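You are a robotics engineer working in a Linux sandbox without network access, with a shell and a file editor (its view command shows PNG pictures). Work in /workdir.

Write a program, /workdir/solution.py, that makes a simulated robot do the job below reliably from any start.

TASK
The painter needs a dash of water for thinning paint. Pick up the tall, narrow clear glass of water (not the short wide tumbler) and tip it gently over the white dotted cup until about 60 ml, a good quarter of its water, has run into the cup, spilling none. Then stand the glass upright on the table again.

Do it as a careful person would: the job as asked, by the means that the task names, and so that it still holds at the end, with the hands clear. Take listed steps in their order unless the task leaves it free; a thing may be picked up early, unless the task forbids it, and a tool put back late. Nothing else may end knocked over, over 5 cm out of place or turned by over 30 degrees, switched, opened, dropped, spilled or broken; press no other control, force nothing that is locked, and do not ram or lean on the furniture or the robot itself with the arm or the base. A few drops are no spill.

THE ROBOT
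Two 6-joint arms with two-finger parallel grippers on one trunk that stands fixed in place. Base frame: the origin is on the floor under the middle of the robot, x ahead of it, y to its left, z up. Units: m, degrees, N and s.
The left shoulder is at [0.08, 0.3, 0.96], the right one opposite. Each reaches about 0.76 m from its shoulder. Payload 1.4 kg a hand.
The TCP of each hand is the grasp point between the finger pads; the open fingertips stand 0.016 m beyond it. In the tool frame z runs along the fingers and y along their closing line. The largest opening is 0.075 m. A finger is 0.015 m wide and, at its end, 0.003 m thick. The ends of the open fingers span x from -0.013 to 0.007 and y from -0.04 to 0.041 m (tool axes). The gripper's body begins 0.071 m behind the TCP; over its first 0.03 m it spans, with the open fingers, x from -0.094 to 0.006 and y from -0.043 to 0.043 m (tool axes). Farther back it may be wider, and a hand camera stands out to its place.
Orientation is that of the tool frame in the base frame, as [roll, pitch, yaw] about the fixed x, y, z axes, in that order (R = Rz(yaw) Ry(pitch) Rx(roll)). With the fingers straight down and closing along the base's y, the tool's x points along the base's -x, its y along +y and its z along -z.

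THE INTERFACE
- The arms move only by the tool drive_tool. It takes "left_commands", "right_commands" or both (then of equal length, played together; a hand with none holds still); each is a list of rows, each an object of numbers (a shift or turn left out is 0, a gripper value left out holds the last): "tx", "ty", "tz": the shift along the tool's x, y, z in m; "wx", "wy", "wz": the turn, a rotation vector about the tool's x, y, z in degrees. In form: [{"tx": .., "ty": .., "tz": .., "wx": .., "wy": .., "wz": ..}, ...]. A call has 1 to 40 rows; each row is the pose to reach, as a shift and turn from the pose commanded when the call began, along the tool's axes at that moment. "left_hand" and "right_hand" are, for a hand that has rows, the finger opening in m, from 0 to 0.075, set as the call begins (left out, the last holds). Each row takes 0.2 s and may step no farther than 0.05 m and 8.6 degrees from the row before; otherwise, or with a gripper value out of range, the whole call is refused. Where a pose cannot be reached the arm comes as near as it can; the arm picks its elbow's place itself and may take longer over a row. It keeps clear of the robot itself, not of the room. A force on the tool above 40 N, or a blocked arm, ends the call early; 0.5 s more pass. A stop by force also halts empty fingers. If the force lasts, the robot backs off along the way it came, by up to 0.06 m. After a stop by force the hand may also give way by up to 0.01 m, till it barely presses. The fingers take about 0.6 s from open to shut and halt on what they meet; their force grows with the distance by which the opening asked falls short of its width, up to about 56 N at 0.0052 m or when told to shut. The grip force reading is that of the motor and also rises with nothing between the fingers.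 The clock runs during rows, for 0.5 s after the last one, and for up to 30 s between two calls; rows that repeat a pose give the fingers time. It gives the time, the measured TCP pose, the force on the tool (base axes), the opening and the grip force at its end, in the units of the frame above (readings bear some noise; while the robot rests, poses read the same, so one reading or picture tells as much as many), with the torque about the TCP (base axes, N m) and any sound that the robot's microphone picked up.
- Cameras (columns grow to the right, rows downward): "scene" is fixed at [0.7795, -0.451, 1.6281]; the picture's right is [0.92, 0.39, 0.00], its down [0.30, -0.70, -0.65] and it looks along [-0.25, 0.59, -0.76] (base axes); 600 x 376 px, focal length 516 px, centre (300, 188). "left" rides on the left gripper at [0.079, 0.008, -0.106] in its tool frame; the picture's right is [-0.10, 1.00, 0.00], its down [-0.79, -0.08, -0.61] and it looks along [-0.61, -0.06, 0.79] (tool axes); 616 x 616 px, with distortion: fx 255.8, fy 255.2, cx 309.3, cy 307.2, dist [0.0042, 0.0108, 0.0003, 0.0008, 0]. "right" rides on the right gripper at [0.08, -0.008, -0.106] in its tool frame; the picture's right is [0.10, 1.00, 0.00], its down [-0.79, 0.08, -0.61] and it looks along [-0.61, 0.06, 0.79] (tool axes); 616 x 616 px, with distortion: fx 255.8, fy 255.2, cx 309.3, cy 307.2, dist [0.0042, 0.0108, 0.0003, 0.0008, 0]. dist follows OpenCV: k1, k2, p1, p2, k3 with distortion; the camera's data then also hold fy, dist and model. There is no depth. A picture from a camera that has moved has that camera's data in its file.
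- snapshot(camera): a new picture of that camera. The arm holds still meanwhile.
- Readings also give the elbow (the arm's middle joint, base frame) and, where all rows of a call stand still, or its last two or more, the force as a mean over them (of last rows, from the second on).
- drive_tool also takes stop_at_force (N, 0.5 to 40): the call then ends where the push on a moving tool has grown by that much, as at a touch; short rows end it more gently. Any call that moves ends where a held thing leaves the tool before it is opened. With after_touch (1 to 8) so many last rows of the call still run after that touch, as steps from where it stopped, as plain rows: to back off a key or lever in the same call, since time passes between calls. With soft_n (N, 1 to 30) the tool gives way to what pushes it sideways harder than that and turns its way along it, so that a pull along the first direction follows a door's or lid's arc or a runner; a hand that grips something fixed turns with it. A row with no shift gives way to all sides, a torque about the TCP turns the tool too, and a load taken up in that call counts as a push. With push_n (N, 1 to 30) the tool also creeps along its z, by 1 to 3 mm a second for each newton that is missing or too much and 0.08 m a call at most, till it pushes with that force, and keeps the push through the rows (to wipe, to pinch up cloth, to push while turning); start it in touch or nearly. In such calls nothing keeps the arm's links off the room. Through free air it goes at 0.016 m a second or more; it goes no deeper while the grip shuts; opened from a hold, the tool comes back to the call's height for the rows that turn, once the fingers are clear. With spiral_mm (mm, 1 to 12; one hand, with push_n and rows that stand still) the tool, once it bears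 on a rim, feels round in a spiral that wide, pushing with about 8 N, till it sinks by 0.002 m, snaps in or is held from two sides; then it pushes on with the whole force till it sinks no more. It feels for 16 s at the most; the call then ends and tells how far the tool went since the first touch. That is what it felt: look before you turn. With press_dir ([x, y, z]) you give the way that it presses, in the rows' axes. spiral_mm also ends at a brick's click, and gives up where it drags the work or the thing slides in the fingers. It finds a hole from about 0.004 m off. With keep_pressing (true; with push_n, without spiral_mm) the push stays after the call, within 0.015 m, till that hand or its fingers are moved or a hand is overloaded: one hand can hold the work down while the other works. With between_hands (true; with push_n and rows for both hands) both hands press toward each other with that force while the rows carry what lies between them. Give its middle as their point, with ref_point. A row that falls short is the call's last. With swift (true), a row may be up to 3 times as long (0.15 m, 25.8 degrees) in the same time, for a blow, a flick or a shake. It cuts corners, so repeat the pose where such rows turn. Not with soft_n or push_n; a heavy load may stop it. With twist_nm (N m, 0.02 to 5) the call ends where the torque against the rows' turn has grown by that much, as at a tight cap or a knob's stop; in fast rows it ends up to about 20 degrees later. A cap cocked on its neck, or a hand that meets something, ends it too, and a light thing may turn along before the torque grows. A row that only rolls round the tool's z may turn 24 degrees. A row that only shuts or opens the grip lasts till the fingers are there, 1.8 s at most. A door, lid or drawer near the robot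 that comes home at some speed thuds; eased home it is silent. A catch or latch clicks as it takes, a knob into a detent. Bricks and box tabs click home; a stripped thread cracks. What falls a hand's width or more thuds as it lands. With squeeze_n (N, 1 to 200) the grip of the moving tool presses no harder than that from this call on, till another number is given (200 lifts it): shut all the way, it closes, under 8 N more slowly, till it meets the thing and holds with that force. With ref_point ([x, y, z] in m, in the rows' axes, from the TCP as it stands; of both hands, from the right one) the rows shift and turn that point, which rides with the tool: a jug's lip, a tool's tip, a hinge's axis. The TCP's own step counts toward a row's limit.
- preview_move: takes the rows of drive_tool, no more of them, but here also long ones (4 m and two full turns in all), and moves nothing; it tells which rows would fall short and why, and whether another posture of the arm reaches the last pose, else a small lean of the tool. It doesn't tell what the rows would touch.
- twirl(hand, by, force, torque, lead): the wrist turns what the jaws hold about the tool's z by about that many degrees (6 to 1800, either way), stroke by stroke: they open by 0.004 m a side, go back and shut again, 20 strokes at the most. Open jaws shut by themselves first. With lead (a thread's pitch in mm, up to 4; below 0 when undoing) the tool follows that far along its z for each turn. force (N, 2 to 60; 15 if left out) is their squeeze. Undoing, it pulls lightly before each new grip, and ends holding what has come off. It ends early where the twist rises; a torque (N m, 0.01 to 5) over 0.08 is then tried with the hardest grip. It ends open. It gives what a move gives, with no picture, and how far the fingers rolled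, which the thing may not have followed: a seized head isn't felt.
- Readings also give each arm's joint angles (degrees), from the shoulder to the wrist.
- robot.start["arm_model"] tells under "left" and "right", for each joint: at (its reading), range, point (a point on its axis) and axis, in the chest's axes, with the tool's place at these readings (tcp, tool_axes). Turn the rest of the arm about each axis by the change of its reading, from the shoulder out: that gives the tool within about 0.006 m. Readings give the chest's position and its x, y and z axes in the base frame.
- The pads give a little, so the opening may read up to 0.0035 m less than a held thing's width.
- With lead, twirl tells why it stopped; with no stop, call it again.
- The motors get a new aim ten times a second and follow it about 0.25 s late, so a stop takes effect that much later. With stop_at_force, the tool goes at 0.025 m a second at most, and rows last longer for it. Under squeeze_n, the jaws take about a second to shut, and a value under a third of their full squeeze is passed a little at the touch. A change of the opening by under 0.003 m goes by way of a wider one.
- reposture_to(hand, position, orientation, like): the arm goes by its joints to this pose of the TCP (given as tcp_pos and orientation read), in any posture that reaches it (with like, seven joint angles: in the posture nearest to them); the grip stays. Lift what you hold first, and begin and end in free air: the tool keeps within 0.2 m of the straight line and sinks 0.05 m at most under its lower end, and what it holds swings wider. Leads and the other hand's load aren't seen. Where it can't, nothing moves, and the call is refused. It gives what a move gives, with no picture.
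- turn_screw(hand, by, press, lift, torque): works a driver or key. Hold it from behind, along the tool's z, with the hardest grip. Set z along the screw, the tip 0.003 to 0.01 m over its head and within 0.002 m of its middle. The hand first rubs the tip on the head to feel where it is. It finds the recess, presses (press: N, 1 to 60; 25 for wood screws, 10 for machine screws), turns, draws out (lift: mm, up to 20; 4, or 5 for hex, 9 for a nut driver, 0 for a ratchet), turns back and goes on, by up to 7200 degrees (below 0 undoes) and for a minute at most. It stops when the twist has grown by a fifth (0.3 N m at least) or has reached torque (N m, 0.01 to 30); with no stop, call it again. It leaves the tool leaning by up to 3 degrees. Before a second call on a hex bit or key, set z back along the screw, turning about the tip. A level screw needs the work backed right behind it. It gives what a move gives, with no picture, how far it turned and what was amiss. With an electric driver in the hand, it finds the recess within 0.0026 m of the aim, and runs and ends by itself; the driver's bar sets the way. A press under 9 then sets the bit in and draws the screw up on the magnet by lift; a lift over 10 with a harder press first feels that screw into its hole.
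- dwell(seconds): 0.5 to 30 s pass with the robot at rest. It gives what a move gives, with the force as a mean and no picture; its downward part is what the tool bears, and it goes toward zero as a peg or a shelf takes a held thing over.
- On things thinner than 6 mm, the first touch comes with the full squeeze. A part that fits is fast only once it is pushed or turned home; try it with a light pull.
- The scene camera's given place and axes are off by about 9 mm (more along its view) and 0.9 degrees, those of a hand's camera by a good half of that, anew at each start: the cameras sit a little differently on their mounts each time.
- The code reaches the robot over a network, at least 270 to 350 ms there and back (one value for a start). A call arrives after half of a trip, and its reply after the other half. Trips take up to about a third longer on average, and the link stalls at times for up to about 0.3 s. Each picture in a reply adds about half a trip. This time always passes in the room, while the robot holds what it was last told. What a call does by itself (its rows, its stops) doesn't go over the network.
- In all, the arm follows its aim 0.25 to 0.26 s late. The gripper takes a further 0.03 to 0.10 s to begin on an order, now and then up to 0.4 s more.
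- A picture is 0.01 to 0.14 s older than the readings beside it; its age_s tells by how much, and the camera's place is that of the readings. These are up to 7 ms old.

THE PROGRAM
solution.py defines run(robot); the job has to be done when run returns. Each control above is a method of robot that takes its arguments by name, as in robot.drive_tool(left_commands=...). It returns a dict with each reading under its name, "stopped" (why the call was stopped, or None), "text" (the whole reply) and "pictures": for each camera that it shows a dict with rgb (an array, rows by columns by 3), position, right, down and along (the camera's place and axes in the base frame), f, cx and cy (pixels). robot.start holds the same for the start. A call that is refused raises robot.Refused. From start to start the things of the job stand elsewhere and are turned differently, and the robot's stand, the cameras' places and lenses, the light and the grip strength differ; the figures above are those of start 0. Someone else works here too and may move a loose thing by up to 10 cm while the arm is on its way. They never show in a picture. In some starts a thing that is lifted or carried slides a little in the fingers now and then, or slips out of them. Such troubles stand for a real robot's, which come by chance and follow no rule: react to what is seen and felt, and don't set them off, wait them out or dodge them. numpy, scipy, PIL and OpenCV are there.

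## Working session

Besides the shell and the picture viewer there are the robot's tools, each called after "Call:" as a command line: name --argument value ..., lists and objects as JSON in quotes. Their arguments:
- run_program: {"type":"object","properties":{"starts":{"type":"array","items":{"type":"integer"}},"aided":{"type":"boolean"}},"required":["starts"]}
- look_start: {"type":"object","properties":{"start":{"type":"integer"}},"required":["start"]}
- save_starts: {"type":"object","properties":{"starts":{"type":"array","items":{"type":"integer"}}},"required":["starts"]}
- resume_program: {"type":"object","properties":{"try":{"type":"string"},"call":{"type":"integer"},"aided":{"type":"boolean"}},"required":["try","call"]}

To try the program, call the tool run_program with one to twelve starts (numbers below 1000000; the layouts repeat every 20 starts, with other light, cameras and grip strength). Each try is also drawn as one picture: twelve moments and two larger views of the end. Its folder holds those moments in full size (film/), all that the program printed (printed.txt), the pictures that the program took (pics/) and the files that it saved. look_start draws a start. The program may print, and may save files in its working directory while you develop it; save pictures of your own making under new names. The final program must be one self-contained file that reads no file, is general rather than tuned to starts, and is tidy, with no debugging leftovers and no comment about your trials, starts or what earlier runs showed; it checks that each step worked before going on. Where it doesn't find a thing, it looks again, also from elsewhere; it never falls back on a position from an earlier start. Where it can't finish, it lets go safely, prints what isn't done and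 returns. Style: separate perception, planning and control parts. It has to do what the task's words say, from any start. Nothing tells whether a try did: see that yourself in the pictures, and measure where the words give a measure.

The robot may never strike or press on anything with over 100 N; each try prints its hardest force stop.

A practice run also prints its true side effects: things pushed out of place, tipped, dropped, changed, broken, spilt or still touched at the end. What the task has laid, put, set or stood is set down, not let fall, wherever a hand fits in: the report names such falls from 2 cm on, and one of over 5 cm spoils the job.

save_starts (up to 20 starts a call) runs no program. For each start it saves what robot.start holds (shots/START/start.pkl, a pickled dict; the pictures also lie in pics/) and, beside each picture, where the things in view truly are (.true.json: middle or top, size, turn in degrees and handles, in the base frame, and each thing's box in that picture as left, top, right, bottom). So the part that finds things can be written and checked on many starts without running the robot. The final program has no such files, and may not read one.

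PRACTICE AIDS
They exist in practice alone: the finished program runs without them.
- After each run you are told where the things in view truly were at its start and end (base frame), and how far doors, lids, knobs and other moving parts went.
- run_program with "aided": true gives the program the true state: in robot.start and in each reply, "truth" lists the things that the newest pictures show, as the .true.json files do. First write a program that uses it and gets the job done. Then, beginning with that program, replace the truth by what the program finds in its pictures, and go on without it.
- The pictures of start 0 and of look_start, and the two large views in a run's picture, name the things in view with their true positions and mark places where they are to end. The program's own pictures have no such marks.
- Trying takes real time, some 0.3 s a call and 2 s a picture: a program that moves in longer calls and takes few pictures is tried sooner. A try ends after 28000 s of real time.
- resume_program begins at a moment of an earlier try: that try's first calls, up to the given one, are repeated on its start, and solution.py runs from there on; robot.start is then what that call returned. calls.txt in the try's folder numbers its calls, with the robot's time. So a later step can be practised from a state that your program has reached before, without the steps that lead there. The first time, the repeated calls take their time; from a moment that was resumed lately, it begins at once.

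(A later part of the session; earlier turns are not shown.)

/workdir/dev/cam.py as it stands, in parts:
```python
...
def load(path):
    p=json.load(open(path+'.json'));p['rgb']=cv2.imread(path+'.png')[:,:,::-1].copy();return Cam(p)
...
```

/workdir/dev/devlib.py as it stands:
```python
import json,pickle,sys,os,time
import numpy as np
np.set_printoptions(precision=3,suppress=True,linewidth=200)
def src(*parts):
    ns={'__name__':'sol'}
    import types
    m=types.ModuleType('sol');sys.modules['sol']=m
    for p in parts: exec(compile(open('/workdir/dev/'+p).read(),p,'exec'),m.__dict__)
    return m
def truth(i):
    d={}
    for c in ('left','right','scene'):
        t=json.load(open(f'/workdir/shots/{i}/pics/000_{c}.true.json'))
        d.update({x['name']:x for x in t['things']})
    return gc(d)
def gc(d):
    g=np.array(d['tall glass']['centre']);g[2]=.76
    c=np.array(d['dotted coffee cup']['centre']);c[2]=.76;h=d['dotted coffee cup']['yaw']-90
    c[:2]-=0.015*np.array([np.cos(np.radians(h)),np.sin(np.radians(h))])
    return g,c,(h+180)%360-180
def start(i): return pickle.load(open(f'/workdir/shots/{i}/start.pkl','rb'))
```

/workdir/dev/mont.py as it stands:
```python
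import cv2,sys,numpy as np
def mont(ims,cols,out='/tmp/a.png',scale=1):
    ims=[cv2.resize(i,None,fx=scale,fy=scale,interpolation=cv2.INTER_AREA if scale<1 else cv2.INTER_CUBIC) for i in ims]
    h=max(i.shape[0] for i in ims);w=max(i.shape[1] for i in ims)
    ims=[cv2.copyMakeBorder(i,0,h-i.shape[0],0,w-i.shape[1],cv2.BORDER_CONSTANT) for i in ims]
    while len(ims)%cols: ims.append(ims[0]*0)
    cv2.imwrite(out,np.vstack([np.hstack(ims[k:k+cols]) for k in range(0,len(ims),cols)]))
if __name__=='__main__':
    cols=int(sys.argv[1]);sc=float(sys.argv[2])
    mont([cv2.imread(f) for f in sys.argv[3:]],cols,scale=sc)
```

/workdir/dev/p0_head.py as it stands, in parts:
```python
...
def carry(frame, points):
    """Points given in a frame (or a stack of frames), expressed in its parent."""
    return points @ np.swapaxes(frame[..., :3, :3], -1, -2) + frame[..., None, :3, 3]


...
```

Call:
run_program --starts '[20,22,25]' --aided true

```text
start 20: the program ran to its end; ended at 57 s after 43 calls; force stops 0; side effects: none; picture: runs/004_start20/film.png
truly, at the start (base frame, m): tall glass middle [0.728, -0.018, 0.835], turned -131.0 degrees; dotted coffee cup middle [0.614, 0.138, 0.798], turned -88.0 degrees; painting table top [0.87, 0.2, 0.76], turned -90.0 degrees; title card middle [0.725, -0.375, 0.762], its own corners [[0.685, -0.313, 0.76], [0.689, -0.44, 0.76], [0.765, -0.437, 0.76], [0.761, -0.31, 0.76]], 100% lying open; eraser middle [0.75, -0.27, 0.766], turned -164.0 degrees; daisy sketch card middle [0.74, -0.185, 0.762], its own corners [[0.691, -0.144, 0.76], [0.684, -0.217, 0.76], [0.789, -0.226, 0.76], [0.795, -0.153, 0.76]], 100% lying open; plum paint marker middle [0.794, 0.263, 0.767], turned -125.0 degrees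; ink pad middle [0.76, -0.525, 0.768], turned -90.0 degrees; white paint marker middle [0.808, 0.249, 0.768], turned -155.0 degrees; plum marker cap middle [0.813, 0.307, 0.769], turned -126.0 degrees; blank watercolour card middle [0.75, 0.535, 0.761], its own corners [[0.695, 0.568, 0.76], [0.7, 0.495, 0.76], [0.805, 0.502, 0.76], [0.8, 0.576, 0.76]], 100% lying open
truly, at the end (base frame, m): tall glass middle [0.726, -0.018, 0.835], turned -130.0 degrees; dotted coffee cup middle [0.614, 0.138, 0.798], turned -88.0 degrees; painting table top [0.87, 0.2, 0.76], turned -90.0 degrees; daisy sketch card middle [0.74, -0.185, 0.762], its own corners [[0.691, -0.144, 0.76], [0.684, -0.217, 0.76], [0.789, -0.226, 0.76], [0.795, -0.153, 0.76]], 100% lying open; paper test strip middle [0.812, 0.019, 0.761], its own corners [[0.799, 0.098, 0.76], [0.804, -0.06, 0.76], [0.826, -0.059, 0.76], [0.82, 0.098, 0.76]], 100% lying open; eraser middle [0.75, -0.27, 0.766], turned -164.0 degrees; orange paint marker middle [0.898, 0.006, 0.767], turned -123.0 degrees; gold marker cap middle [0.902, -0.096, 0.768], turned -124.0 degrees; pink paint marker middle [0.856, 0.111, 0.766], turned -110.0 degrees; yellow paint marker middle [0.893, 0.056, 0.767], turned -123.0 degrees; pink marker cap middle [0.828, 0.161, 0.768], turned 147.0 degrees; gold metallic marker middle [0.928, -0.056, 0.767], turned -124.0 degrees; orange marker cap middle [0.924, 0.047, 0.767], turned -123.0 degrees; red paint marker middle [0.925, 0.075, 0.767], turned -126.0 degrees; title card middle [0.725, -0.375, 0.762], its own corners [[0.685, -0.313, 0.76], [0.689, -0.44, 0.76], [0.765, -0.437, 0.76], [0.761, -0.31, 0.76]], 100% lying open; drawing pencil middle [0.84, -0.33, 0.764], turned -78.0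 degrees

start 22: the program ran to its end; ended at 64 s after 43 calls; force stops 0; side effects: none; picture: runs/004_start22/film.png
truly, at the start (base frame, m): tall glass middle [0.518, -0.053, 0.835], turned 69.0 degrees; dotted coffee cup middle [0.543, 0.248, 0.798], turned -85.0 degrees; painting table top [0.82, 0.25, 0.76], turned -90.0 degrees; title card middle [0.675, -0.325, 0.762], its own corners [[0.635, -0.263, 0.76], [0.639, -0.39, 0.76], [0.715, -0.387, 0.76], [0.711, -0.26, 0.76]], 100% lying open; eraser middle [0.7, -0.22, 0.766], turned -164.0 degrees; daisy sketch card middle [0.69, -0.135, 0.762], its own corners [[0.641, -0.094, 0.76], [0.634, -0.167, 0.76], [0.739, -0.176, 0.76], [0.745, -0.103, 0.76]], 100% lying open; plum paint marker middle [0.744, 0.313, 0.767], turned -125.0 degrees; white paint marker middle [0.758, 0.299, 0.768], turned -155.0 degrees; plum marker cap middle [0.763, 0.357, 0.769], turned -126.0 degrees; white marker cap middle [0.775, 0.344, 0.769], turned -155.0 degrees; stained backing sheet middle [0.776, 0.28, 0.76], its own corners [[0.666, 0.385, 0.76], [0.644, 0.205, 0.761], [0.887, 0.175, 0.761], [0.909, 0.356, 0.76]], 100% lying open; drawing pencil middle [0.79, -0.28, 0.764], turned -78.0 degrees; pink marker cap middle [0.778, 0.211, 0.768], turned 147.0 degrees; dark blue marker cap middle [0.792, 0.428, 0.767], turned -37.0 degrees; blank watercolour card middle [0.7, 0.585, 0.761], its own corners [[0.645, 0.618, 0.76], [0.65, 0.545, 0.76], [0.755, 0.552, 0.76], [0.75, 0.626, 0.76]], 100% lying open; flower painting middle [0.818, 0.284, 0.762], its own corners [[0.739, 0.342, 0.761], [0.739, 0.226, 0.761], [0.898, 0.226, 0.763], [0.897, 0.342, 0.766]], 100% lying open
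truly, at the end (base frame, m): tall glass middle [0.526, -0.056, 0.835], turned 62.0 degrees; dotted coffee cup middle [0.543, 0.248, 0.798], turned -85.0 degrees; painting table top [0.82, 0.25, 0.76], turned -90.0 degrees; daisy sketch card middle [0.69, -0.135, 0.762], its own corners [[0.641, -0.094, 0.76], [0.634, -0.167, 0.76], [0.739, -0.176, 0.76], [0.745, -0.103, 0.76]], 100% lying open; paper test strip middle [0.762, 0.069, 0.761], its own corners [[0.749, 0.148, 0.76], [0.754, -0.01, 0.76], [0.776, -0.009, 0.76], [0.77, 0.148, 0.76]], 100% lying open; eraser middle [0.7, -0.22, 0.766], turned -164.0 degrees; title card middle [0.675, -0.325, 0.762], its own corners [[0.635, -0.263, 0.76], [0.639, -0.39, 0.76], [0.715, -0.387, 0.76], [0.711, -0.26, 0.76]], 100% lying open; pink paint marker middle [0.806, 0.161, 0.766], turned -110.0 degrees; pink marker cap middle [0.778, 0.211, 0.768], turned 147.0 degrees; orange paint marker middle [0.848, 0.056, 0.767], turned -123.0 degrees; gold marker cap middle [0.852, -0.046, 0.768], turned -124.0 degrees; yellow paint marker middle [0.843, 0.106, 0.767], turned -123.0 degrees; plum paint marker middle [0.744, 0.313, 0.767], turned -125.0 degrees; white paint marker middle [0.758, 0.299, 0.768], turned -155.0 degrees; drawing pencil middle [0.79, -0.28, 0.764], turned -78.0 degrees; gold metallic marker middle [0.878, -0.006, 0.767], turned -124.0 degrees

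start 25: the program ran to its end; ended at 62 s after 43 calls; force stops 0; side effects: none; picture: runs/004_start25/film.png
truly, at the start (base frame, m): tall glass middle [0.539, 0.023, 0.835], turned 81.0 degrees; dotted coffee cup middle [0.593, 0.153, 0.798], turned -126.0 degrees; painting table top [0.82, 0.25, 0.76], turned -90.0 degrees; title card middle [0.675, -0.325, 0.762], its own corners [[0.635, -0.263, 0.76], [0.639, -0.39, 0.76], [0.715, -0.387, 0.76], [0.711, -0.26, 0.76]], 100% lying open; eraser middle [0.7, -0.22, 0.766], turned -164.0 degrees; daisy sketch card middle [0.69, -0.135, 0.762], its own corners [[0.641, -0.094, 0.76], [0.634, -0.167, 0.76], [0.739, -0.176, 0.76], [0.745, -0.103, 0.76]], 100% lying open; ink pad middle [0.71, -0.475, 0.768], turned -90.0 degrees; plum paint marker middle [0.744, 0.313, 0.767], turned -125.0 degrees; white paint marker middle [0.758, 0.299, 0.768], turned -155.0 degrees; stained backing sheet middle [0.776, 0.28, 0.76], its own corners [[0.666, 0.385, 0.76], [0.644, 0.205, 0.761], [0.887, 0.175, 0.761], [0.909, 0.356, 0.76]], 100% lying open; pink marker cap middle [0.778, 0.211, 0.768], turned 147.0 degrees; drawing pencil middle [0.79, -0.28, 0.764], turned -78.0 degrees; blank watercolour card middle [0.7, 0.585, 0.761], its own corners [[0.645, 0.618, 0.76], [0.65, 0.545, 0.76], [0.755, 0.552, 0.76], [0.75, 0.626, 0.76]], 100% lying open; flower painting middle [0.818, 0.284, 0.762], its own corners [[0.739, 0.342, 0.761], [0.739, 0.226, 0.761], [0.898, 0.226, 0.763], [0.897, 0.342, 0.766]], 100% lying open; pink paint marker middle [0.806, 0.161, 0.766], turned -110.0 degrees
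truly, at the end (base frame, m): tall glass middle [0.538, 0.023, 0.835], turned 80.0 degrees; dotted coffee cup middle [0.593, 0.153, 0.798], turned -125.0 degrees; paper test strip middle [0.762, 0.069, 0.761], its own corners [[0.749, 0.148, 0.76], [0.754, -0.01, 0.76], [0.776, -0.009, 0.76], [0.77, 0.148, 0.76]], 100% lying open; daisy sketch card middle [0.69, -0.135, 0.762], its own corners [[0.641, -0.094, 0.76], [0.634, -0.167, 0.76], [0.739, -0.176, 0.76], [0.745, -0.103, 0.76]], 100% lying open; pink marker cap middle [0.778, 0.211, 0.768], turned 147.0 degrees; eraser middle [0.7, -0.22, 0.766], turned -164.0 degrees; yellow paint marker middle [0.843, 0.106, 0.767], turned -123.0 degrees; stained backing sheet middle [0.776, 0.28, 0.76], its own corners [[0.666, 0.385, 0.76], [0.644, 0.205, 0.761], [0.887, 0.175, 0.761], [0.909, 0.356, 0.76]], 100% lying open; orange paint marker middle [0.848, 0.056, 0.767], turned -123.0 degrees; gold marker cap middle [0.852, -0.046, 0.768], turned -124.0 degrees; red paint marker middle [0.875, 0.125, 0.767], turned -126.0 degrees; orange marker cap middle [0.874, 0.097, 0.767], turned -123.0 degrees; flower painting middle [0.818, 0.284, 0.762], its own corners [[0.739, 0.342, 0.761], [0.739, 0.226, 0.761], [0.898, 0.226, 0.763], [0.897, 0.342, 0.766]], 100% lying open; gold metallic marker middle [0.878, -0.006, 0.767], turned -124.0 degrees; title card middle [0.675, -0.325, 0.762], its own corners [[0.635, -0.263, 0.76], [0.639, -0.39, 0.76], [0.715, -0.387, 0.76], [0.711, -0.26, 0.76]], 100% lying open
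```

```bash
cd /workdir/dev; cat > an1.py <<'E'
from devlib import *
import glob
S=src('p0_head.py')
for d in sys.argv[1:]:
    L=pickle.load(open(d+'/log.pkl','rb'));print(d,L[0]['hand'])
    X=[l['X'] for l in L if 'X' in l][0]
    for l in L[1:]:
        g=l['truth'].get('tall glass');dq=l['q']-l['dbg']['qd']
        s=f"{l['tag']:5s} dq {dq.round(1)}"
        if g and l['tag'] not in('far','pre','near','at','away'):
            G=l['tool']@np.linalg.inv(X);c=S.carry(G,np.array([[0,0,.075]]))[0]
            tilt=np.degrees(np.arccos(G[2,2]));a,b=g['foot_top_z']
            ts=np.arange(0,90,.1);ext=.15*np.cos(np.radians(ts))+.0605*np.sin(np.radians(ts));m=ts>30
            t2=ts[m][np.argmin(abs(ext[m]-(b-a)))] if g['tilt']>35 else g['tilt']
            s+=f" true-read {((np.array(g['centre'])-c)*1000).round()} tilt read {tilt:.1f} true {g['tilt']} ({t2:.1f}) w {l['rep'][l['hand']+'_width']}"
        print(' ',' '.join(s.split()))
E
python3 an1.py ../runs/004*
```

```text
../runs/004_start20 right
  far dq [ 0.1 0. 0.1 -0.5 0. 0.6]
  pre dq [-0.1 -0.1 0.3 -0.3 -0.1 -0. ]
  near dq [-0.2 -0.3 0.5 0.3 0. -0.2]
  at dq [ 0.1 0.3 -1. 1.1 -0.3 -0.1]
  grip dq [ 0.1 0.4 -1.2 1. -0.3 0.5] true-read [0. 0. 0.] tilt read 0.0 true 0 (0.0) w 0.0612
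  lift dq [-0.1 0.1 0.5 -0.3 -0.1 0.3] true-read [-1. 1. -4.] tilt read 0.4 true 1 (1.0) w 0.0609
  t0 dq [ 0.1 -0.5 0.2 -0.1 -0.1 0. ] true-read [-1. -1. -4.] tilt read 0.4 true 2 (2.0) w 0.0609
  t30 dq [ 0. 0.6 -0.1 -0.3 0.3 0. ] true-read [-0. -0. -5.] tilt read 30.1 true 32 (32.0) w 0.0609
  t44 dq [-0. 0.3 -0.8 0.5 -0. -0. ] true-read [ 0. 0. -3.] tilt read 44.0 true 46 (30.1) w 0.0609
  t55 dq [-0.1 -0.9 0.7 -0.1 -0.2 -0.1] true-read [-0. 0. -3.] tilt read 55.1 true 57 (42.0) w 0.0609
  t70 dq [-0. -0.4 0.1 -0.4 0.3 -0.3] true-read [ 1. -1. -3.] tilt read 70.4 true 72 (61.4) w 0.0609
  b0 dq [-0. 0. 0.1 0.5 -0.1 0.1] true-read [-2. 2. -3.] tilt read 0.6 true 2 (2.0) w 0.0609
  back dq [-0.1 1.3 -1.2 0. 0.1 -0.3] true-read [-1. 2. -4.] tilt read 0.4 true 2 (2.0) w 0.0609
  down dq [-0.1 -0.6 0.7 0.1 -0.2 0.1] true-read [-1. 1. -1.] tilt read 0.2 true 1 (1.0) w 0.0609
  away dq [-0. -0.6 0.8 -0.1 0.1 0.2]
../runs/004_start22 left
  far dq [ 0.2 0.2 0.1 -0.2 -0.1 0.5]
  pre dq [-0.2 -0. -0.1 0.2 0.4 -0.1]
  near dq [-0.3 0. 0.3 0.1 -0.2 -0.2]
  at dq [-0.1 -0.3 -0. 1.1 1. -0.1]
  grip dq [-0.1 -0.3 -0.1 0.9 0.9 0.1] true-read [ 0. -0. 1.] tilt read 0.0 true 3 (3.0) w 0.0624
  lift dq [-0. 0.1 0.3 -0.4 -0.6 0.1] true-read [-3. -1. -2.] tilt read 0.3 true 3 (3.0) w 0.0623
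  t0 dq [ 0. -0.2 -0.1 -0.4 -0.3 -0.2] true-read [-6. 2. 3.] tilt read 0.7 true 2 (2.0) w 0.0623
  t30 dq [ 0.1 0.1 -0.2 0.7 -0.2 -0.1] true-read [-6. -3. -1.] tilt read 30.1 true 28 (28.0) w 0.0623
  t44 dq [0. 0. 0.1 0.3 0.1 0.2] true-read [-6. -5. -3.] tilt read 44.2 true 42 (30.1) w 0.0623
  t55 dq [-0.2 -0.1 -0. -0.4 -0.4 -0.3] true-read [-7. -8. -3.] tilt read 54.8 true 52 (34.3) w 0.0623
  t70 dq [ 0.1 -0. 0.1 -0.3 0.3 0.2] true-read [ -9. -10. -3.] tilt read 70.0 true 67 (55.4) w 0.0623
  b0 dq [ 0.1 0.2 0. 0.1 -0. 0.3] true-read [-2. 4. 2.] tilt read 0.3 true 3 (3.0) w 0.0614
  back dq [ 0.1 0. 0.1 0.5 -0.1 0.3] true-read [-0. -2. -1.] tilt read 0.7 true 5 (5.0) w 0.0614
  down dq [ 0.1 -0. 0.1 -0.4 0.1 -0. ] true-read [ 0. -2. 1.] tilt read 0.3 true 5 (5.0) w 0.0614
  away dq [ 0. -0.2 -0.2 -0.6 -0.2 -0.2]
../runs/004_start25 left
  far dq [ 0.1 0. 0.3 -0.4 0.5 0.5]
  pre dq [ 0.1 0.3 -0.3 -0.3 -0.3 -0.2]
  near dq [-0.1 0.1 -0.1 0.4 -0.3 -0.3]
  at dq [ 0.3 -0.4 0.3 0.4 0.3 0.1]
  grip dq [ 0.2 -0.4 0.3 0.3 0.1 0.1] true-read [0. 0. 0.] tilt read 0.0 true 0 (0.0) w 0.0624
  lift dq [-0.1 0.3 -0.4 0.1 -0.3 -0.1] true-read [-1. -1. -4.] tilt read 0.0 true 1 (1.0) w 0.0621
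  t0 dq [ 0. -0. 0.6 -0.5 0.1 -0.1] true-read [-0. 1. -3.] tilt read 0.2 true 1 (1.0) w 0.0621
  t30 dq [-0. 0. -0.1 0.1 -0.4 -0.1] true-read [-2. -3. -3.] tilt read 30.0 true 29 (29.0) w 0.0621
  t44 dq [-0.1 -0.4 -0.1 -0.1 0.2 -0. ] true-read [-3. -4. -1.] tilt read 44.0 true 43 (30.1) w 0.0621
  t55 dq [-0. -0. -0.2 0.3 -0.2 -0.1] true-read [-4. -3. -0.] tilt read 54.9 true 54 (37.3) w 0.0621
  t70 dq [-0.1 -0.2 0.2 -0.2 -0.3 0.3] true-read [-4. -3. 2.] tilt read 70.4 true 69 (57.9) w 0.0619
  b0 dq [ 0.2 0.5 0. 0.6 0.3 -0. ] true-read [ 0. 1. -3.] tilt read 1.1 true 2 (2.0) w 0.0619
  back dq [ 0.1 0.4 -0.3 -0.5 -0. 0. ] true-read [-3. -2. -4.] tilt read 0.4 true 1 (1.0) w 0.0619
  down dq [ 0.1 -0.2 0.1 -0.1 -0.1 0.1] true-read [-1. 0. 0.] tilt read 0.2 true 1 (1.0) w 0.0619
  away dq [-0.1 -0.2 0.4 -0.9 -0.1 0.1]
```

```bash
cd /workdir/runs; python3 - <<'E'
import sys,glob;sys.path.insert(0,'/workdir/dev')
from mont import *
ims=[]
for d in ('004_start20','004_start22','004_start25'):
    h='right' if d.endswith('20') else 'left'
    for t in ('t30','t55','t70','b0'):
        im=cv2.imread(f'{d}/{t}_{h}.png')[0:470,110:616] if 1 else 0
        if h=='left': im=cv2.imread(f'{d}/{t}_{h}.png')[0:470,110:616]
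        cv2.putText(im,d[-2:]+t,(5,25),0,0.8,(0,255,255),2);ims.append(im)
mont(ims,4,scale=0.8)
E
```

```text
(no output)
```

View /tmp/a.png

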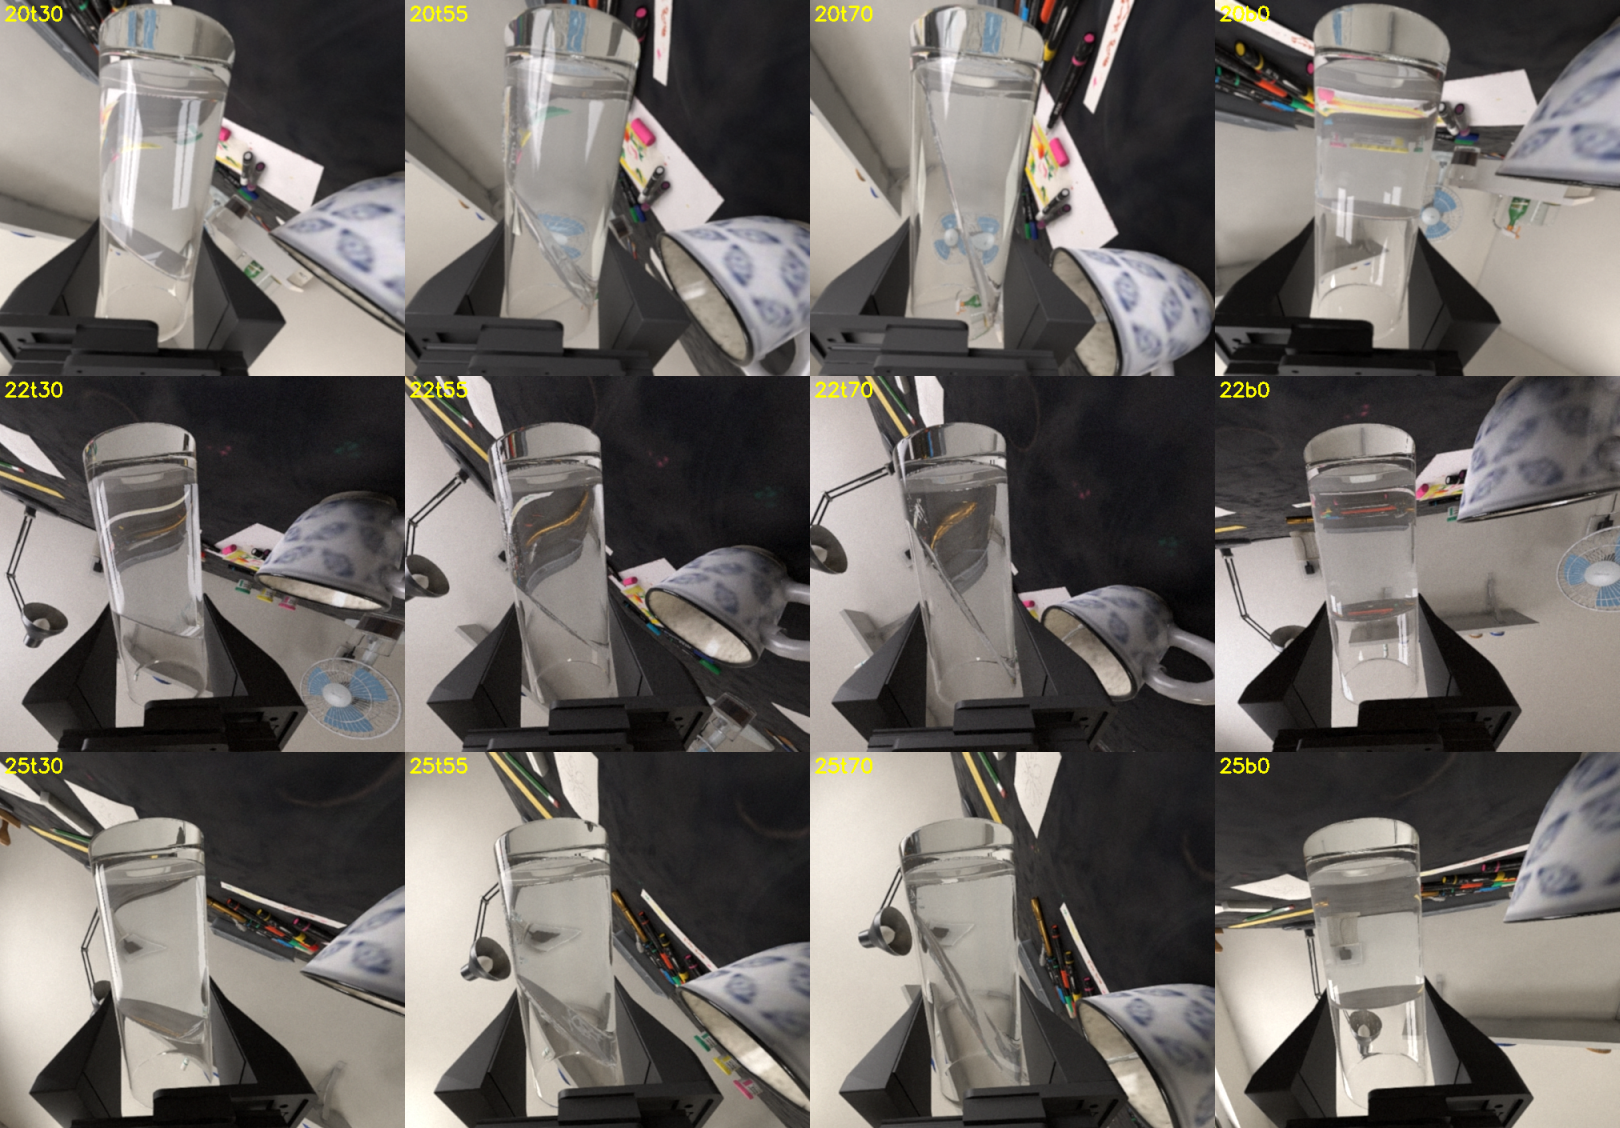

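Call:
run_program --starts '[21,24,26,29,31,35,38]' --aided true

```text
start 21: the program crashed; ended at 34 s after 25 calls; force stops 0; side effects: brush jar tipped; brush jar is still touched; brush jar does not stay where it was left; picture: runs/005_start21/film.png
truly, at the start (base frame, m): tall glass middle [0.594, 0.041, 0.835], turned -87.0 degrees; dotted coffee cup middle [0.602, 0.161, 0.798], turned 79.0 degrees; painting table top [0.82, 0.25, 0.76], turned -90.0 degrees; title card middle [0.675, -0.325, 0.762], its own corners [[0.635, -0.263, 0.76], [0.639, -0.39, 0.76], [0.715, -0.387, 0.76], [0.711, -0.26, 0.76]], 100% lying open; eraser middle [0.7, -0.22, 0.766], turned -164.0 degrees; daisy sketch card middle [0.69, -0.135, 0.762], its own corners [[0.641, -0.094, 0.76], [0.634, -0.167, 0.76], [0.739, -0.176, 0.76], [0.745, -0.103, 0.76]], 100% lying open; plum paint marker middle [0.744, 0.313, 0.767], turned -125.0 degrees; ink pad middle [0.71, -0.475, 0.768], turned -90.0 degrees; white paint marker middle [0.758, 0.299, 0.768], turned -155.0 degrees; plum marker cap middle [0.763, 0.357, 0.769], turned -126.0 degrees; stained backing sheet middle [0.776, 0.28, 0.76], its own corners [[0.666, 0.385, 0.76], [0.644, 0.205, 0.761], [0.887, 0.175, 0.761], [0.909, 0.356, 0.76]], 100% lying open; pink marker cap middle [0.778, 0.211, 0.768], turned 147.0 degrees; drawing pencil middle [0.79, -0.28, 0.764], turned -78.0 degrees; blank watercolour card middle [0.7, 0.585, 0.761], its own corners [[0.645, 0.618, 0.76], [0.65, 0.545, 0.76], [0.755, 0.552, 0.76], [0.75, 0.626, 0.76]], 100% lying open; flower painting middle [0.818, 0.284, 0.762], its own corners [[0.739, 0.342, 0.761], [0.739, 0.226, 0.761], [0.898, 0.226, 0.763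], [0.897, 0.342, 0.766]], 100% lying open; pink paint marker middle [0.806, 0.161, 0.766], turned -110.0 degrees
truly, at the end (base frame, m): tall glass middle [0.649, 0.07, 0.837], turned -114.0 degrees; dotted coffee cup middle [0.602, 0.161, 0.798], turned 79.0 degrees; painting table top [0.82, 0.25, 0.76], turned -90.0 degrees; paper test strip middle [0.762, 0.069, 0.761], its own corners [[0.749, 0.148, 0.76], [0.754, -0.01, 0.76], [0.776, -0.009, 0.76], [0.77, 0.148, 0.76]], 100% lying open; pink paint marker middle [0.806, 0.161, 0.766], turned -110.0 degrees; pink marker cap middle [0.778, 0.211, 0.768], turned 147.0 degrees; yellow paint marker middle [0.843, 0.106, 0.767], turned -123.0 degrees; orange paint marker middle [0.848, 0.056, 0.767], turned -123.0 degrees; daisy sketch card middle [0.69, -0.135, 0.762], its own corners [[0.641, -0.094, 0.76], [0.634, -0.167, 0.76], [0.739, -0.176, 0.76], [0.745, -0.103, 0.76]], 100% lying open; red paint marker middle [0.875, 0.125, 0.767], turned -126.0 degrees; orange marker cap middle [0.874, 0.097, 0.767], turned -123.0 degrees; yellow marker cap middle [0.87, 0.146, 0.767], turned -123.0 degrees; white paint marker middle [0.758, 0.299, 0.768], turned -155.0 degrees; gold marker cap middle [0.852, -0.046, 0.768], turned -124.0 degrees; stained backing sheet middle [0.776, 0.28, 0.76], its own corners [[0.666, 0.385, 0.76], [0.644, 0.205, 0.761], [0.887, 0.175, 0.761], [0.909, 0.356, 0.76]], 100% lying open; plum paint marker middle [0.744, 0.313, 0.767], turned -125.0 degrees
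Traceback (most recent call last):
  File "solution.py", line 419, in run
    A.run(P.pour.poses(cup,np.arange(32,46,2))@X);note(A,'t44',[P.hand])
    ~~~~~^^^^^^^^^^^^^^^^^^^^^^^^^^^^^^^^^^^^^^^^
  File "solution.py", line 361, in run
    self.run_joints(path, **options)
    ~~~~~~~~~~~~~~~^^^^^^^^^^^^^^^^^
  File "solution.py", line 353, in run_joints
    self._send(self.chain.forward(aims)[0])
    ~~~~~~~~~~^^^^^^^^^^^^^^^^^^^^^^^^^^^^^
  File "solution.py", line 340, in _send
    raise Halt(f"the {self.hand} arm was stopped: {self.reply['stopped']}")
<run_path>.Halt: the right arm was stopped: stopped in row 7 (right hand): the arm was blocked; the commanded pose is now the measured one

start 24: the program ran to its end; ended at 66 s after 43 calls; force stops 0; side effects: none; picture: runs/005_start24/film.png
truly, at the start (base frame, m): tall glass middle [0.551, -0.029, 0.835], turned -97.0 degrees; dotted coffee cup middle [0.609, 0.207, 0.798], turned 19.0 degrees; painting table top [0.82, 0.2, 0.76], turned -90.0 degrees; title card middle [0.675, -0.375, 0.762], its own corners [[0.635, -0.313, 0.76], [0.639, -0.44, 0.76], [0.715, -0.437, 0.76], [0.711, -0.31, 0.76]], 100% lying open; eraser middle [0.7, -0.27, 0.766], turned -164.0 degrees; daisy sketch card middle [0.69, -0.185, 0.762], its own corners [[0.641, -0.144, 0.76], [0.634, -0.217, 0.76], [0.739, -0.226, 0.76], [0.745, -0.153, 0.76]], 100% lying open; plum paint marker middle [0.744, 0.263, 0.767], turned -125.0 degrees; white paint marker middle [0.758, 0.249, 0.768], turned -155.0 degrees; plum marker cap middle [0.763, 0.307, 0.769], turned -126.0 degrees; ink pad middle [0.71, -0.525, 0.768], turned -90.0 degrees; white marker cap middle [0.775, 0.294, 0.769], turned -155.0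 degrees; blank watercolour card middle [0.7, 0.535, 0.761], its own corners [[0.645, 0.568, 0.76], [0.65, 0.495, 0.76], [0.755, 0.502, 0.76], [0.75, 0.576, 0.76]], 100% lying open; stained backing sheet middle [0.776, 0.23, 0.76], its own corners [[0.666, 0.335, 0.76], [0.644, 0.155, 0.761], [0.887, 0.125, 0.761], [0.909, 0.306, 0.76]], 100% lying open; drawing pencil middle [0.79, -0.33, 0.764], turned -78.0 degrees; dark blue marker cap middle [0.792, 0.378, 0.767], turned -37.0 degrees; pink marker cap middle [0.778, 0.161, 0.768], turned 147.0 degrees
truly, at the end (base frame, m): tall glass middle [0.551, -0.027, 0.835], turned -90.0 degrees; dotted coffee cup middle [0.609, 0.207, 0.798], turned 19.0 degrees; painting table top [0.82, 0.2, 0.76], turned -90.0 degrees; paper test strip middle [0.762, 0.019, 0.761], its own corners [[0.749, 0.098, 0.76], [0.754, -0.06, 0.76], [0.776, -0.059, 0.76], [0.77, 0.098, 0.76]], 100% lying open; daisy sketch card middle [0.69, -0.185, 0.762], its own corners [[0.641, -0.144, 0.76], [0.634, -0.217, 0.76], [0.739, -0.226, 0.76], [0.745, -0.153, 0.76]], 100% lying open; pink marker cap middle [0.778, 0.161, 0.768], turned 147.0 degrees; pink paint marker middle [0.806, 0.111, 0.766], turned -110.0 degrees; plum paint marker middle [0.744, 0.263, 0.767], turned -125.0 degrees; white paint marker middle [0.758, 0.249, 0.768], turned -155.0 degrees; yellow paint marker middle [0.843, 0.056, 0.767], turned -123.0 degrees; stained backing sheet middle [0.776, 0.23, 0.76], its own corners [[0.666, 0.335, 0.76], [0.644, 0.155, 0.761], [0.887, 0.125, 0.761], [0.909, 0.306, 0.76]], 100% lying open; orange paint marker middle [0.848, 0.006, 0.767], turned -123.0 degrees; eraser middle [0.7, -0.27, 0.766], turned -164.0 degrees; gold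 marker cap middle [0.852, -0.096, 0.768], turned -124.0 degrees; red paint marker middle [0.875, 0.075, 0.767], turned -126.0 degrees; orange marker cap middle [0.874, 0.047, 0.767], turned -123.0 degrees

start 26: the program crashed; ended at 26 s after 18 calls; force stops 0; side effects: brush jar is still touched; picture: runs/005_start26/film.png
truly, at the start (base frame, m): tall glass middle [0.649, 0.079, 0.835], turned -121.0 degrees; dotted coffee cup middle [0.629, 0.2, 0.798], turned 86.0 degrees; painting table top [0.87, 0.25, 0.76], turned -90.0 degrees; title card middle [0.725, -0.325, 0.762], its own corners [[0.685, -0.263, 0.76], [0.689, -0.39, 0.76], [0.765, -0.387, 0.76], [0.761, -0.26, 0.76]], 100% lying open; eraser middle [0.75, -0.22, 0.766], turned -164.0 degrees; daisy sketch card middle [0.74, -0.135, 0.762], its own corners [[0.691, -0.094, 0.76], [0.684, -0.167, 0.76], [0.789, -0.176, 0.76], [0.795, -0.103, 0.76]], 100% lying open; ink pad middle [0.76, -0.475, 0.768], turned -90.0 degrees; plum paint marker middle [0.794, 0.313, 0.767], turned -125.0 degrees; white paint marker middle [0.808, 0.299, 0.768], turned -155.0 degrees; plum marker cap middle [0.813, 0.357, 0.769], turned -126.0 degrees; stained backing sheet middle [0.826, 0.28, 0.76], its own corners [[0.716, 0.385, 0.76], [0.694, 0.205, 0.761], [0.937, 0.175, 0.761], [0.959, 0.356, 0.76]], 100% lying open
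truly, at the end (base frame, m): tall glass middle [0.644, 0.071, 0.838], turned -125.0 degrees; dotted coffee cup middle [0.629, 0.2, 0.798], turned 86.0 degrees; paper test strip middle [0.812, 0.069, 0.761], its own corners [[0.799, 0.148, 0.76], [0.804, -0.01, 0.76], [0.826, -0.009, 0.76], [0.82, 0.148, 0.76]], 100% lying open; pink paint marker middle [0.856, 0.161, 0.766], turned -110.0 degrees; pink marker cap middle [0.828, 0.211, 0.768], turned 147.0 degrees; daisy sketch card middle [0.74, -0.135, 0.762], its own corners [[0.691, -0.094, 0.76], [0.684, -0.167, 0.76], [0.789, -0.176, 0.76], [0.795, -0.103, 0.76]], 100% lying open; yellow paint marker middle [0.893, 0.106, 0.767], turned -123.0 degrees; orange paint marker middle [0.898, 0.056, 0.767], turned -123.0 degrees; white paint marker middle [0.808, 0.299, 0.768], turned -155.0 degrees; plum paint marker middle [0.794, 0.313, 0.767], turned -125.0 degrees; stained backing sheet middle [0.826, 0.28, 0.76], its own corners [[0.716, 0.385, 0.76], [0.694, 0.205, 0.761], [0.937, 0.175, 0.761], [0.959, 0.356, 0.76]], 100% lying open; red paint marker middle [0.925, 0.125, 0.767], turned -126.0 degrees; orange marker cap middle [0.924, 0.097, 0.767], turned -123.0 degrees; gold marker cap middle [0.902, -0.046, 0.768], turned -124.0 degrees; yellow marker cap middle [0.92, 0.146, 0.767], turned -123.0 degrees; gold metallic marker middle [0.928, -0.006, 0.767], turned -124.0 degrees
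Traceback (most recent call last):
  File "solution.py", line 415, in run
    A.line(G@pose(position=(0,0,0.035))@X,step=0.01);tr=note(A,'lift',[P.hand],X=X)
    ~~~~~~^^^^^^^^^^^^^^^^^^^^^^^^^^^^^^^^^^^^^^^^^^
  File "solution.py", line 364, in line
    self.run(between(self.tool, tool, step, swing), **options)
    ~~~~~~~~^^^^^^^^^^^^^^^^^^^^^^^^^^^^^^^^^^^^^^^^^^^^^^^^^^
  File "solution.py", line 361, in run
    self.run_joints(path, **options)
    ~~~~~~~~~~~~~~~^^^^^^^^^^^^^^^^^
  File "solution.py", line 353, in run_joints
    self._send(self.chain.forward(aims)[0])
    ~~~~~~~~~~^^^^^^^^^^^^^^^^^^^^^^^^^^^^^
  File "solution.py", line 340, in _send
    raise Halt(f"the {self.hand} arm was stopped: {self.reply['stopped']}")
<run_path>.Halt: the right arm was stopped: stopped in row 4 (right hand): the arm was blocked; the commanded pose is now the measured one

start 29: the program ran to its end; ended at 64 s after 43 calls; force stops 0; side effects: none; picture: runs/005_start29/film.png
truly, at the start (base frame, m): tall glass middle [0.556, -0.084, 0.835], turned -104.0 degrees; dotted coffee cup middle [0.542, 0.162, 0.798], turned 162.0 degrees; painting table top [0.77, 0.2, 0.76], turned -90.0 degrees; title card middle [0.625, -0.375, 0.762], its own corners [[0.585, -0.313, 0.76], [0.589, -0.44, 0.76], [0.665, -0.437, 0.76], [0.661, -0.31, 0.76]], 100% lying open; eraser middle [0.65, -0.27, 0.766], turned -164.0 degrees; daisy sketch card middle [0.64, -0.185, 0.762], its own corners [[0.591, -0.144, 0.76], [0.584, -0.217, 0.76], [0.689, -0.226, 0.76], [0.695, -0.153, 0.76]], 100% lying open; plum paint marker middle [0.694, 0.263, 0.767], turned -125.0 degrees; white paint marker middle [0.708, 0.249, 0.768], turned -155.0 degrees; plum marker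 cap middle [0.713, 0.307, 0.769], turned -126.0 degrees; ink pad middle [0.66, -0.525, 0.768], turned -90.0 degrees; white marker cap middle [0.725, 0.294, 0.769], turned -155.0 degrees; stained backing sheet middle [0.726, 0.23, 0.76], its own corners [[0.616, 0.335, 0.76], [0.594, 0.155, 0.761], [0.837, 0.125, 0.761], [0.859, 0.306, 0.76]], 100% lying open; drawing pencil middle [0.74, -0.33, 0.764], turned -78.0 degrees; blank watercolour card middle [0.65, 0.535, 0.761], its own corners [[0.595, 0.568, 0.76], [0.6, 0.495, 0.76], [0.705, 0.502, 0.76], [0.7, 0.576, 0.76]], 100% lying open; dark blue marker cap middle [0.742, 0.378, 0.767], turned -37.0 degrees; pink marker cap middle [0.728, 0.161, 0.768], turned 147.0 degrees
truly, at the end (base frame, m): tall glass middle [0.555, -0.082, 0.835], turned -104.0 degrees; dotted coffee cup middle [0.542, 0.162, 0.798], turned 162.0 degrees; painting table top [0.77, 0.2, 0.76], turned -90.0 degrees; daisy sketch card middle [0.64, -0.185, 0.762], its own corners [[0.591, -0.144, 0.76], [0.584, -0.217, 0.76], [0.689, -0.226, 0.76], [0.695, -0.153, 0.76]], 100% lying open; eraser middle [0.65, -0.27, 0.766], turned -164.0 degrees; paper test strip middle [0.712, 0.019, 0.761], its own corners [[0.699, 0.098, 0.76], [0.704, -0.06, 0.76], [0.726, -0.059, 0.76], [0.72, 0.098, 0.76]], 100% lying open; gold marker cap middle [0.802, -0.096, 0.768], turned -124.0 degrees; drawing pencil middle [0.74, -0.33, 0.764], turned -78.0 degrees; orange paint marker middle [0.798, 0.006, 0.767], turned -123.0 degrees; yellow paint marker middle [0.793, 0.056, 0.767], turned -123.0 degrees; pink paint marker middle [0.756, 0.111, 0.766], turned -110.0 degrees; gold metallic marker middle [0.828, -0.056, 0.767], turned -124.0 degrees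; pink marker cap middle [0.728, 0.161, 0.768], turned 147.0 degrees; orange marker cap middle [0.824, 0.047, 0.767], turned -123.0 degrees; red paint marker middle [0.825, 0.075, 0.767], turned -126.0 degrees; yellow marker cap middle [0.82, 0.096, 0.767], turned -123.0 degrees

start 31: the program ran to its end; ended at 60 s after 43 calls; force stops 0; side effects: none; picture: runs/005_start31/film.png
truly, at the start (base frame, m): tall glass middle [0.534, -0.072, 0.835], turned -109.0 degrees; dotted coffee cup middle [0.557, 0.076, 0.798], turned 164.0 degrees; painting table top [0.82, 0.2, 0.76], turned -90.0 degrees; title card middle [0.675, -0.375, 0.762], its own corners [[0.635, -0.313, 0.76], [0.639, -0.44, 0.76], [0.715, -0.437, 0.76], [0.711, -0.31, 0.76]], 100% lying open; eraser middle [0.7, -0.27, 0.766], turned -164.0 degrees; daisy sketch card middle [0.69, -0.185, 0.762], its own corners [[0.641, -0.144, 0.76], [0.634, -0.217, 0.76], [0.739, -0.226, 0.76], [0.745, -0.153, 0.76]], 100% lying open; plum paint marker middle [0.744, 0.263, 0.767], turned -125.0 degrees; white paint marker middle [0.758, 0.249, 0.768], turned -155.0 degrees; plum marker cap middle [0.763, 0.307, 0.769], turned -126.0 degrees; white marker cap middle [0.775, 0.294, 0.769], turned -155.0 degrees; blank watercolour card middle [0.7, 0.535, 0.761], its own corners [[0.645, 0.568, 0.76], [0.65, 0.495, 0.76], [0.755, 0.502, 0.76], [0.75, 0.576, 0.76]], 100% lying open; stained backing sheet middle [0.776, 0.23, 0.76], its own corners [[0.666, 0.335, 0.76], [0.644, 0.155, 0.761], [0.887, 0.125, 0.761], [0.909, 0.306, 0.76]], 100% lying open; drawing pencil middle [0.79, -0.33, 0.764], turned -78.0 degrees; dark blue marker cap middle [0.792, 0.378, 0.767], turned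 -37.0 degrees; pink marker cap middle [0.778, 0.161, 0.768], turned 147.0 degrees; flower painting middle [0.818, 0.234, 0.762], its own corners [[0.739, 0.292, 0.761], [0.739, 0.176, 0.761], [0.898, 0.176, 0.763], [0.897, 0.292, 0.766]], 100% lying open
truly, at the end (base frame, m): tall glass middle [0.533, -0.069, 0.835], turned -110.0 degrees; dotted coffee cup middle [0.557, 0.076, 0.798], turned 164.0 degrees; painting table top [0.82, 0.2, 0.76], turned -90.0 degrees; daisy sketch card middle [0.69, -0.185, 0.762], its own corners [[0.641, -0.144, 0.76], [0.634, -0.217, 0.76], [0.739, -0.226, 0.76], [0.745, -0.153, 0.76]], 100% lying open; eraser middle [0.7, -0.27, 0.766], turned -164.0 degrees; paper test strip middle [0.762, 0.019, 0.761], its own corners [[0.749, 0.098, 0.76], [0.754, -0.06, 0.76], [0.776, -0.059, 0.76], [0.77, 0.098, 0.76]], 100% lying open; drawing pencil middle [0.79, -0.33, 0.764], turned -78.0 degrees; gold marker cap middle [0.852, -0.096, 0.768], turned -124.0 degrees; orange paint marker middle [0.848, 0.006, 0.767], turned -123.0 degrees; pink paint marker middle [0.806, 0.111, 0.766], turned -110.0 degrees; yellow paint marker middle [0.843, 0.056, 0.767], turned -123.0 degrees; pink marker cap middle [0.778, 0.161, 0.768], turned 147.0 degrees; gold metallic marker middle [0.878, -0.056, 0.767], turned -124.0 degrees

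start 35: the program crashed; ended at 55 s after 38 calls; force stops 0; side effects: spilled 46 ml or g; spilled 46 ml, and the words allow no drop; brush jar is still touched; something was spilt; picture: runs/005_start35/film.png
truly, at the start (base frame, m): tall glass middle [0.625, -0.195, 0.835], turned 85.0 degrees; dotted coffee cup middle [0.626, 0.006, 0.798], turned -43.0 degrees; painting table top [0.87, 0.2, 0.76], turned -90.0 degrees; title card middle [0.725, -0.375, 0.762], its own corners [[0.685, -0.313, 0.76], [0.689, -0.44, 0.76], [0.765, -0.437, 0.76], [0.761, -0.31, 0.76]], 100% lying open; eraser middle [0.75, -0.27, 0.766], turned -164.0 degrees; daisy sketch card middle [0.74, -0.185, 0.762], its own corners [[0.691, -0.144, 0.76], [0.684, -0.217, 0.76], [0.789, -0.226, 0.76], [0.795, -0.153, 0.76]], 100% lying open; plum paint marker middle [0.794, 0.263, 0.767], turned -125.0 degrees; ink pad middle [0.76, -0.525, 0.768], turned -90.0 degrees; white paint marker middle [0.808, 0.249, 0.768], turned -155.0 degrees; plum marker cap middle [0.813, 0.307, 0.769], turned -126.0 degrees; blank watercolour card middle [0.75, 0.535, 0.761], its own corners [[0.695, 0.568, 0.76], [0.7, 0.495, 0.76], [0.805, 0.502, 0.76], [0.8, 0.576, 0.76]], 100% lying open; white marker cap middle [0.825, 0.294, 0.769], turned -155.0 degrees
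truly, at the end (base frame, m): tall glass middle [0.631, -0.185, 0.836], turned 89.0 degrees; dotted coffee cup middle [0.626, 0.006, 0.798], turned -43.0 degrees; painting table top [0.87, 0.2, 0.76], turned -90.0 degrees; daisy sketch card middle [0.726, -0.185, 0.762], its own corners [[0.671, -0.151, 0.76], [0.676, -0.225, 0.76], [0.78, -0.218, 0.76], [0.776, -0.145, 0.76]], 100% lying open; eraser middle [0.75, -0.27, 0.766], turned -164.0 degrees; title card middle [0.725, -0.375, 0.762], its own corners [[0.685, -0.313, 0.76], [0.689, -0.44, 0.76], [0.765, -0.437, 0.76], [0.761, -0.31, 0.76]], 100% lying open; drawing pencil middle [0.84, -0.33, 0.764], turned -78.0 degrees; paper test strip middle [0.812, 0.019, 0.761], its own corners [[0.799, 0.098, 0.76], [0.804, -0.06, 0.76], [0.826, -0.059, 0.76], [0.82, 0.098, 0.76]], 100% lying open; gold marker cap middle [0.902, -0.096, 0.768], turned -124.0 degrees; yellow paint marker middle [0.893, 0.056, 0.767], turned -123.0 degrees; ruler middle [0.92, -0.38, 0.761], turned -87.0 degrees; pink paint marker middle [0.856, 0.111, 0.766], turned -110.0 degrees; ink pad middle [0.76, -0.525, 0.768], turned -90.0 degrees; orange marker cap middle [0.924, 0.047, 0.767], turned -123.0 degrees; red paint marker middle [0.925, 0.075, 0.767], turned -126.0 degrees; pink marker cap middle [0.828, 0.161, 0.768], turned 147.0 degrees
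Traceback (most recent call last):
  File "solution.py", line 425, in run
    A.run(np.repeat((G@X)[None],4,0),weight=0.0,learn=False);note(A,'down',[P.hand])
    ~~~~~^^^^^^^^^^^^^^^^^^^^^^^^^^^^^^^^^^^^^^^^^^^^^^^^^^^
  File "solution.py", line 361, in run
    self.run_joints(path, **options)
    ~~~~~~~~~~~~~~~^^^^^^^^^^^^^^^^^
  File "solution.py", line 353, in run_joints
    self._send(self.chain.forward(aims)[0])
    ~~~~~~~~~~^^^^^^^^^^^^^^^^^^^^^^^^^^^^^
  File "solution.py", line 340, in _send
    raise Halt(f"the {self.hand} arm was stopped: {self.reply['stopped']}")
<run_path>.Halt: the right arm was stopped: stopped in row 4 (right hand): the arm was blocked; the commanded pose is now the measured one

start 38: the program crashed; ended at 25 s after 18 calls; force stops 0; side effects: brush jar is still touched; picture: runs/005_start38/film.png
truly, at the start (base frame, m): tall glass middle [0.747, 0.027, 0.835], turned -158.0 degrees; dotted coffee cup middle [0.596, 0.25, 0.798], turned -66.0 degrees; painting table top [0.87, 0.25, 0.76], turned -90.0 degrees; title card middle [0.725, -0.325, 0.762], its own corners [[0.685, -0.263, 0.76], [0.689, -0.39, 0.76], [0.765, -0.387, 0.76], [0.761, -0.26, 0.76]], 100% lying open; eraser middle [0.75, -0.22, 0.766], turned -164.0 degrees; daisy sketch card middle [0.74, -0.135, 0.762], its own corners [[0.691, -0.094, 0.76], [0.684, -0.167, 0.76], [0.789, -0.176, 0.76], [0.795, -0.103, 0.76]], 100% lying open; ink pad middle [0.76, -0.475, 0.768], turned -90.0 degrees; plum paint marker middle [0.794, 0.313, 0.767], turned -125.0 degrees; white paint marker middle [0.808, 0.299, 0.768], turned -155.0 degrees; plum marker cap middle [0.813, 0.357, 0.769], turned -126.0 degrees; white marker cap middle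 [0.825, 0.344, 0.769], turned -155.0 degrees; stained backing sheet middle [0.826, 0.28, 0.76], its own corners [[0.716, 0.385, 0.76], [0.694, 0.205, 0.761], [0.937, 0.175, 0.761], [0.959, 0.356, 0.76]], 100% lying open
truly, at the end (base frame, m): tall glass middle [0.738, 0.034, 0.837], turned -155.0 degrees; dotted coffee cup middle [0.596, 0.25, 0.798], turned -66.0 degrees; painting table top [0.87, 0.25, 0.76], turned -90.0 degrees; paper test strip middle [0.812, 0.069, 0.761], its own corners [[0.799, 0.148, 0.76], [0.804, -0.01, 0.76], [0.826, -0.009, 0.76], [0.82, 0.148, 0.76]], 100% lying open; orange paint marker middle [0.898, 0.056, 0.767], turned -123.0 degrees; yellow paint marker middle [0.893, 0.106, 0.767], turned -123.0 degrees; pink paint marker middle [0.856, 0.161, 0.766], turned -110.0 degrees; daisy sketch card middle [0.74, -0.135, 0.762], its own corners [[0.691, -0.094, 0.76], [0.684, -0.167, 0.76], [0.789, -0.176, 0.76], [0.795, -0.103, 0.76]], 100% lying open; gold marker cap middle [0.902, -0.046, 0.768], turned -124.0 degrees; gold metallic marker middle [0.928, -0.006, 0.767], turned -124.0 degrees; orange marker cap middle [0.924, 0.097, 0.767], turned -123.0 degrees; pink marker cap middle [0.828, 0.211, 0.768], turned 147.0 degrees; red paint marker middle [0.925, 0.125, 0.767], turned -126.0 degrees; yellow marker cap middle [0.92, 0.146, 0.767], turned -123.0 degrees; green paint marker middle [0.969, 0.111, 0.767], turned -106.0 degrees; red marker cap middle [0.952, 0.165, 0.767], turned -126.0 degrees
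Traceback (most recent call last):
  File "solution.py", line 415, in run
    A.line(G@pose(position=(0,0,0.035))@X,step=0.01);tr=note(A,'lift',[P.hand],X=X)
    ~~~~~~^^^^^^^^^^^^^^^^^^^^^^^^^^^^^^^^^^^^^^^^^^
  File "solution.py", line 364, in line
    self.run(between(self.tool, tool, step, swing), **options)
    ~~~~~~~~^^^^^^^^^^^^^^^^^^^^^^^^^^^^^^^^^^^^^^^^^^^^^^^^^^
  File "solution.py", line 361, in run
    self.run_joints(path, **options)
    ~~~~~~~~~~~~~~~^^^^^^^^^^^^^^^^^
  File "solution.py", line 353, in run_joints
    self._send(self.chain.forward(aims)[0])
    ~~~~~~~~~~^^^^^^^^^^^^^^^^^^^^^^^^^^^^^
  File "solution.py", line 340, in _send
    raise Halt(f"the {self.hand} arm was stopped: {self.reply['stopped']}")
<run_path>.Halt: the left arm was stopped: stopped in row 4 (left hand): the arm was blocked; the commanded pose is now the measured one
```

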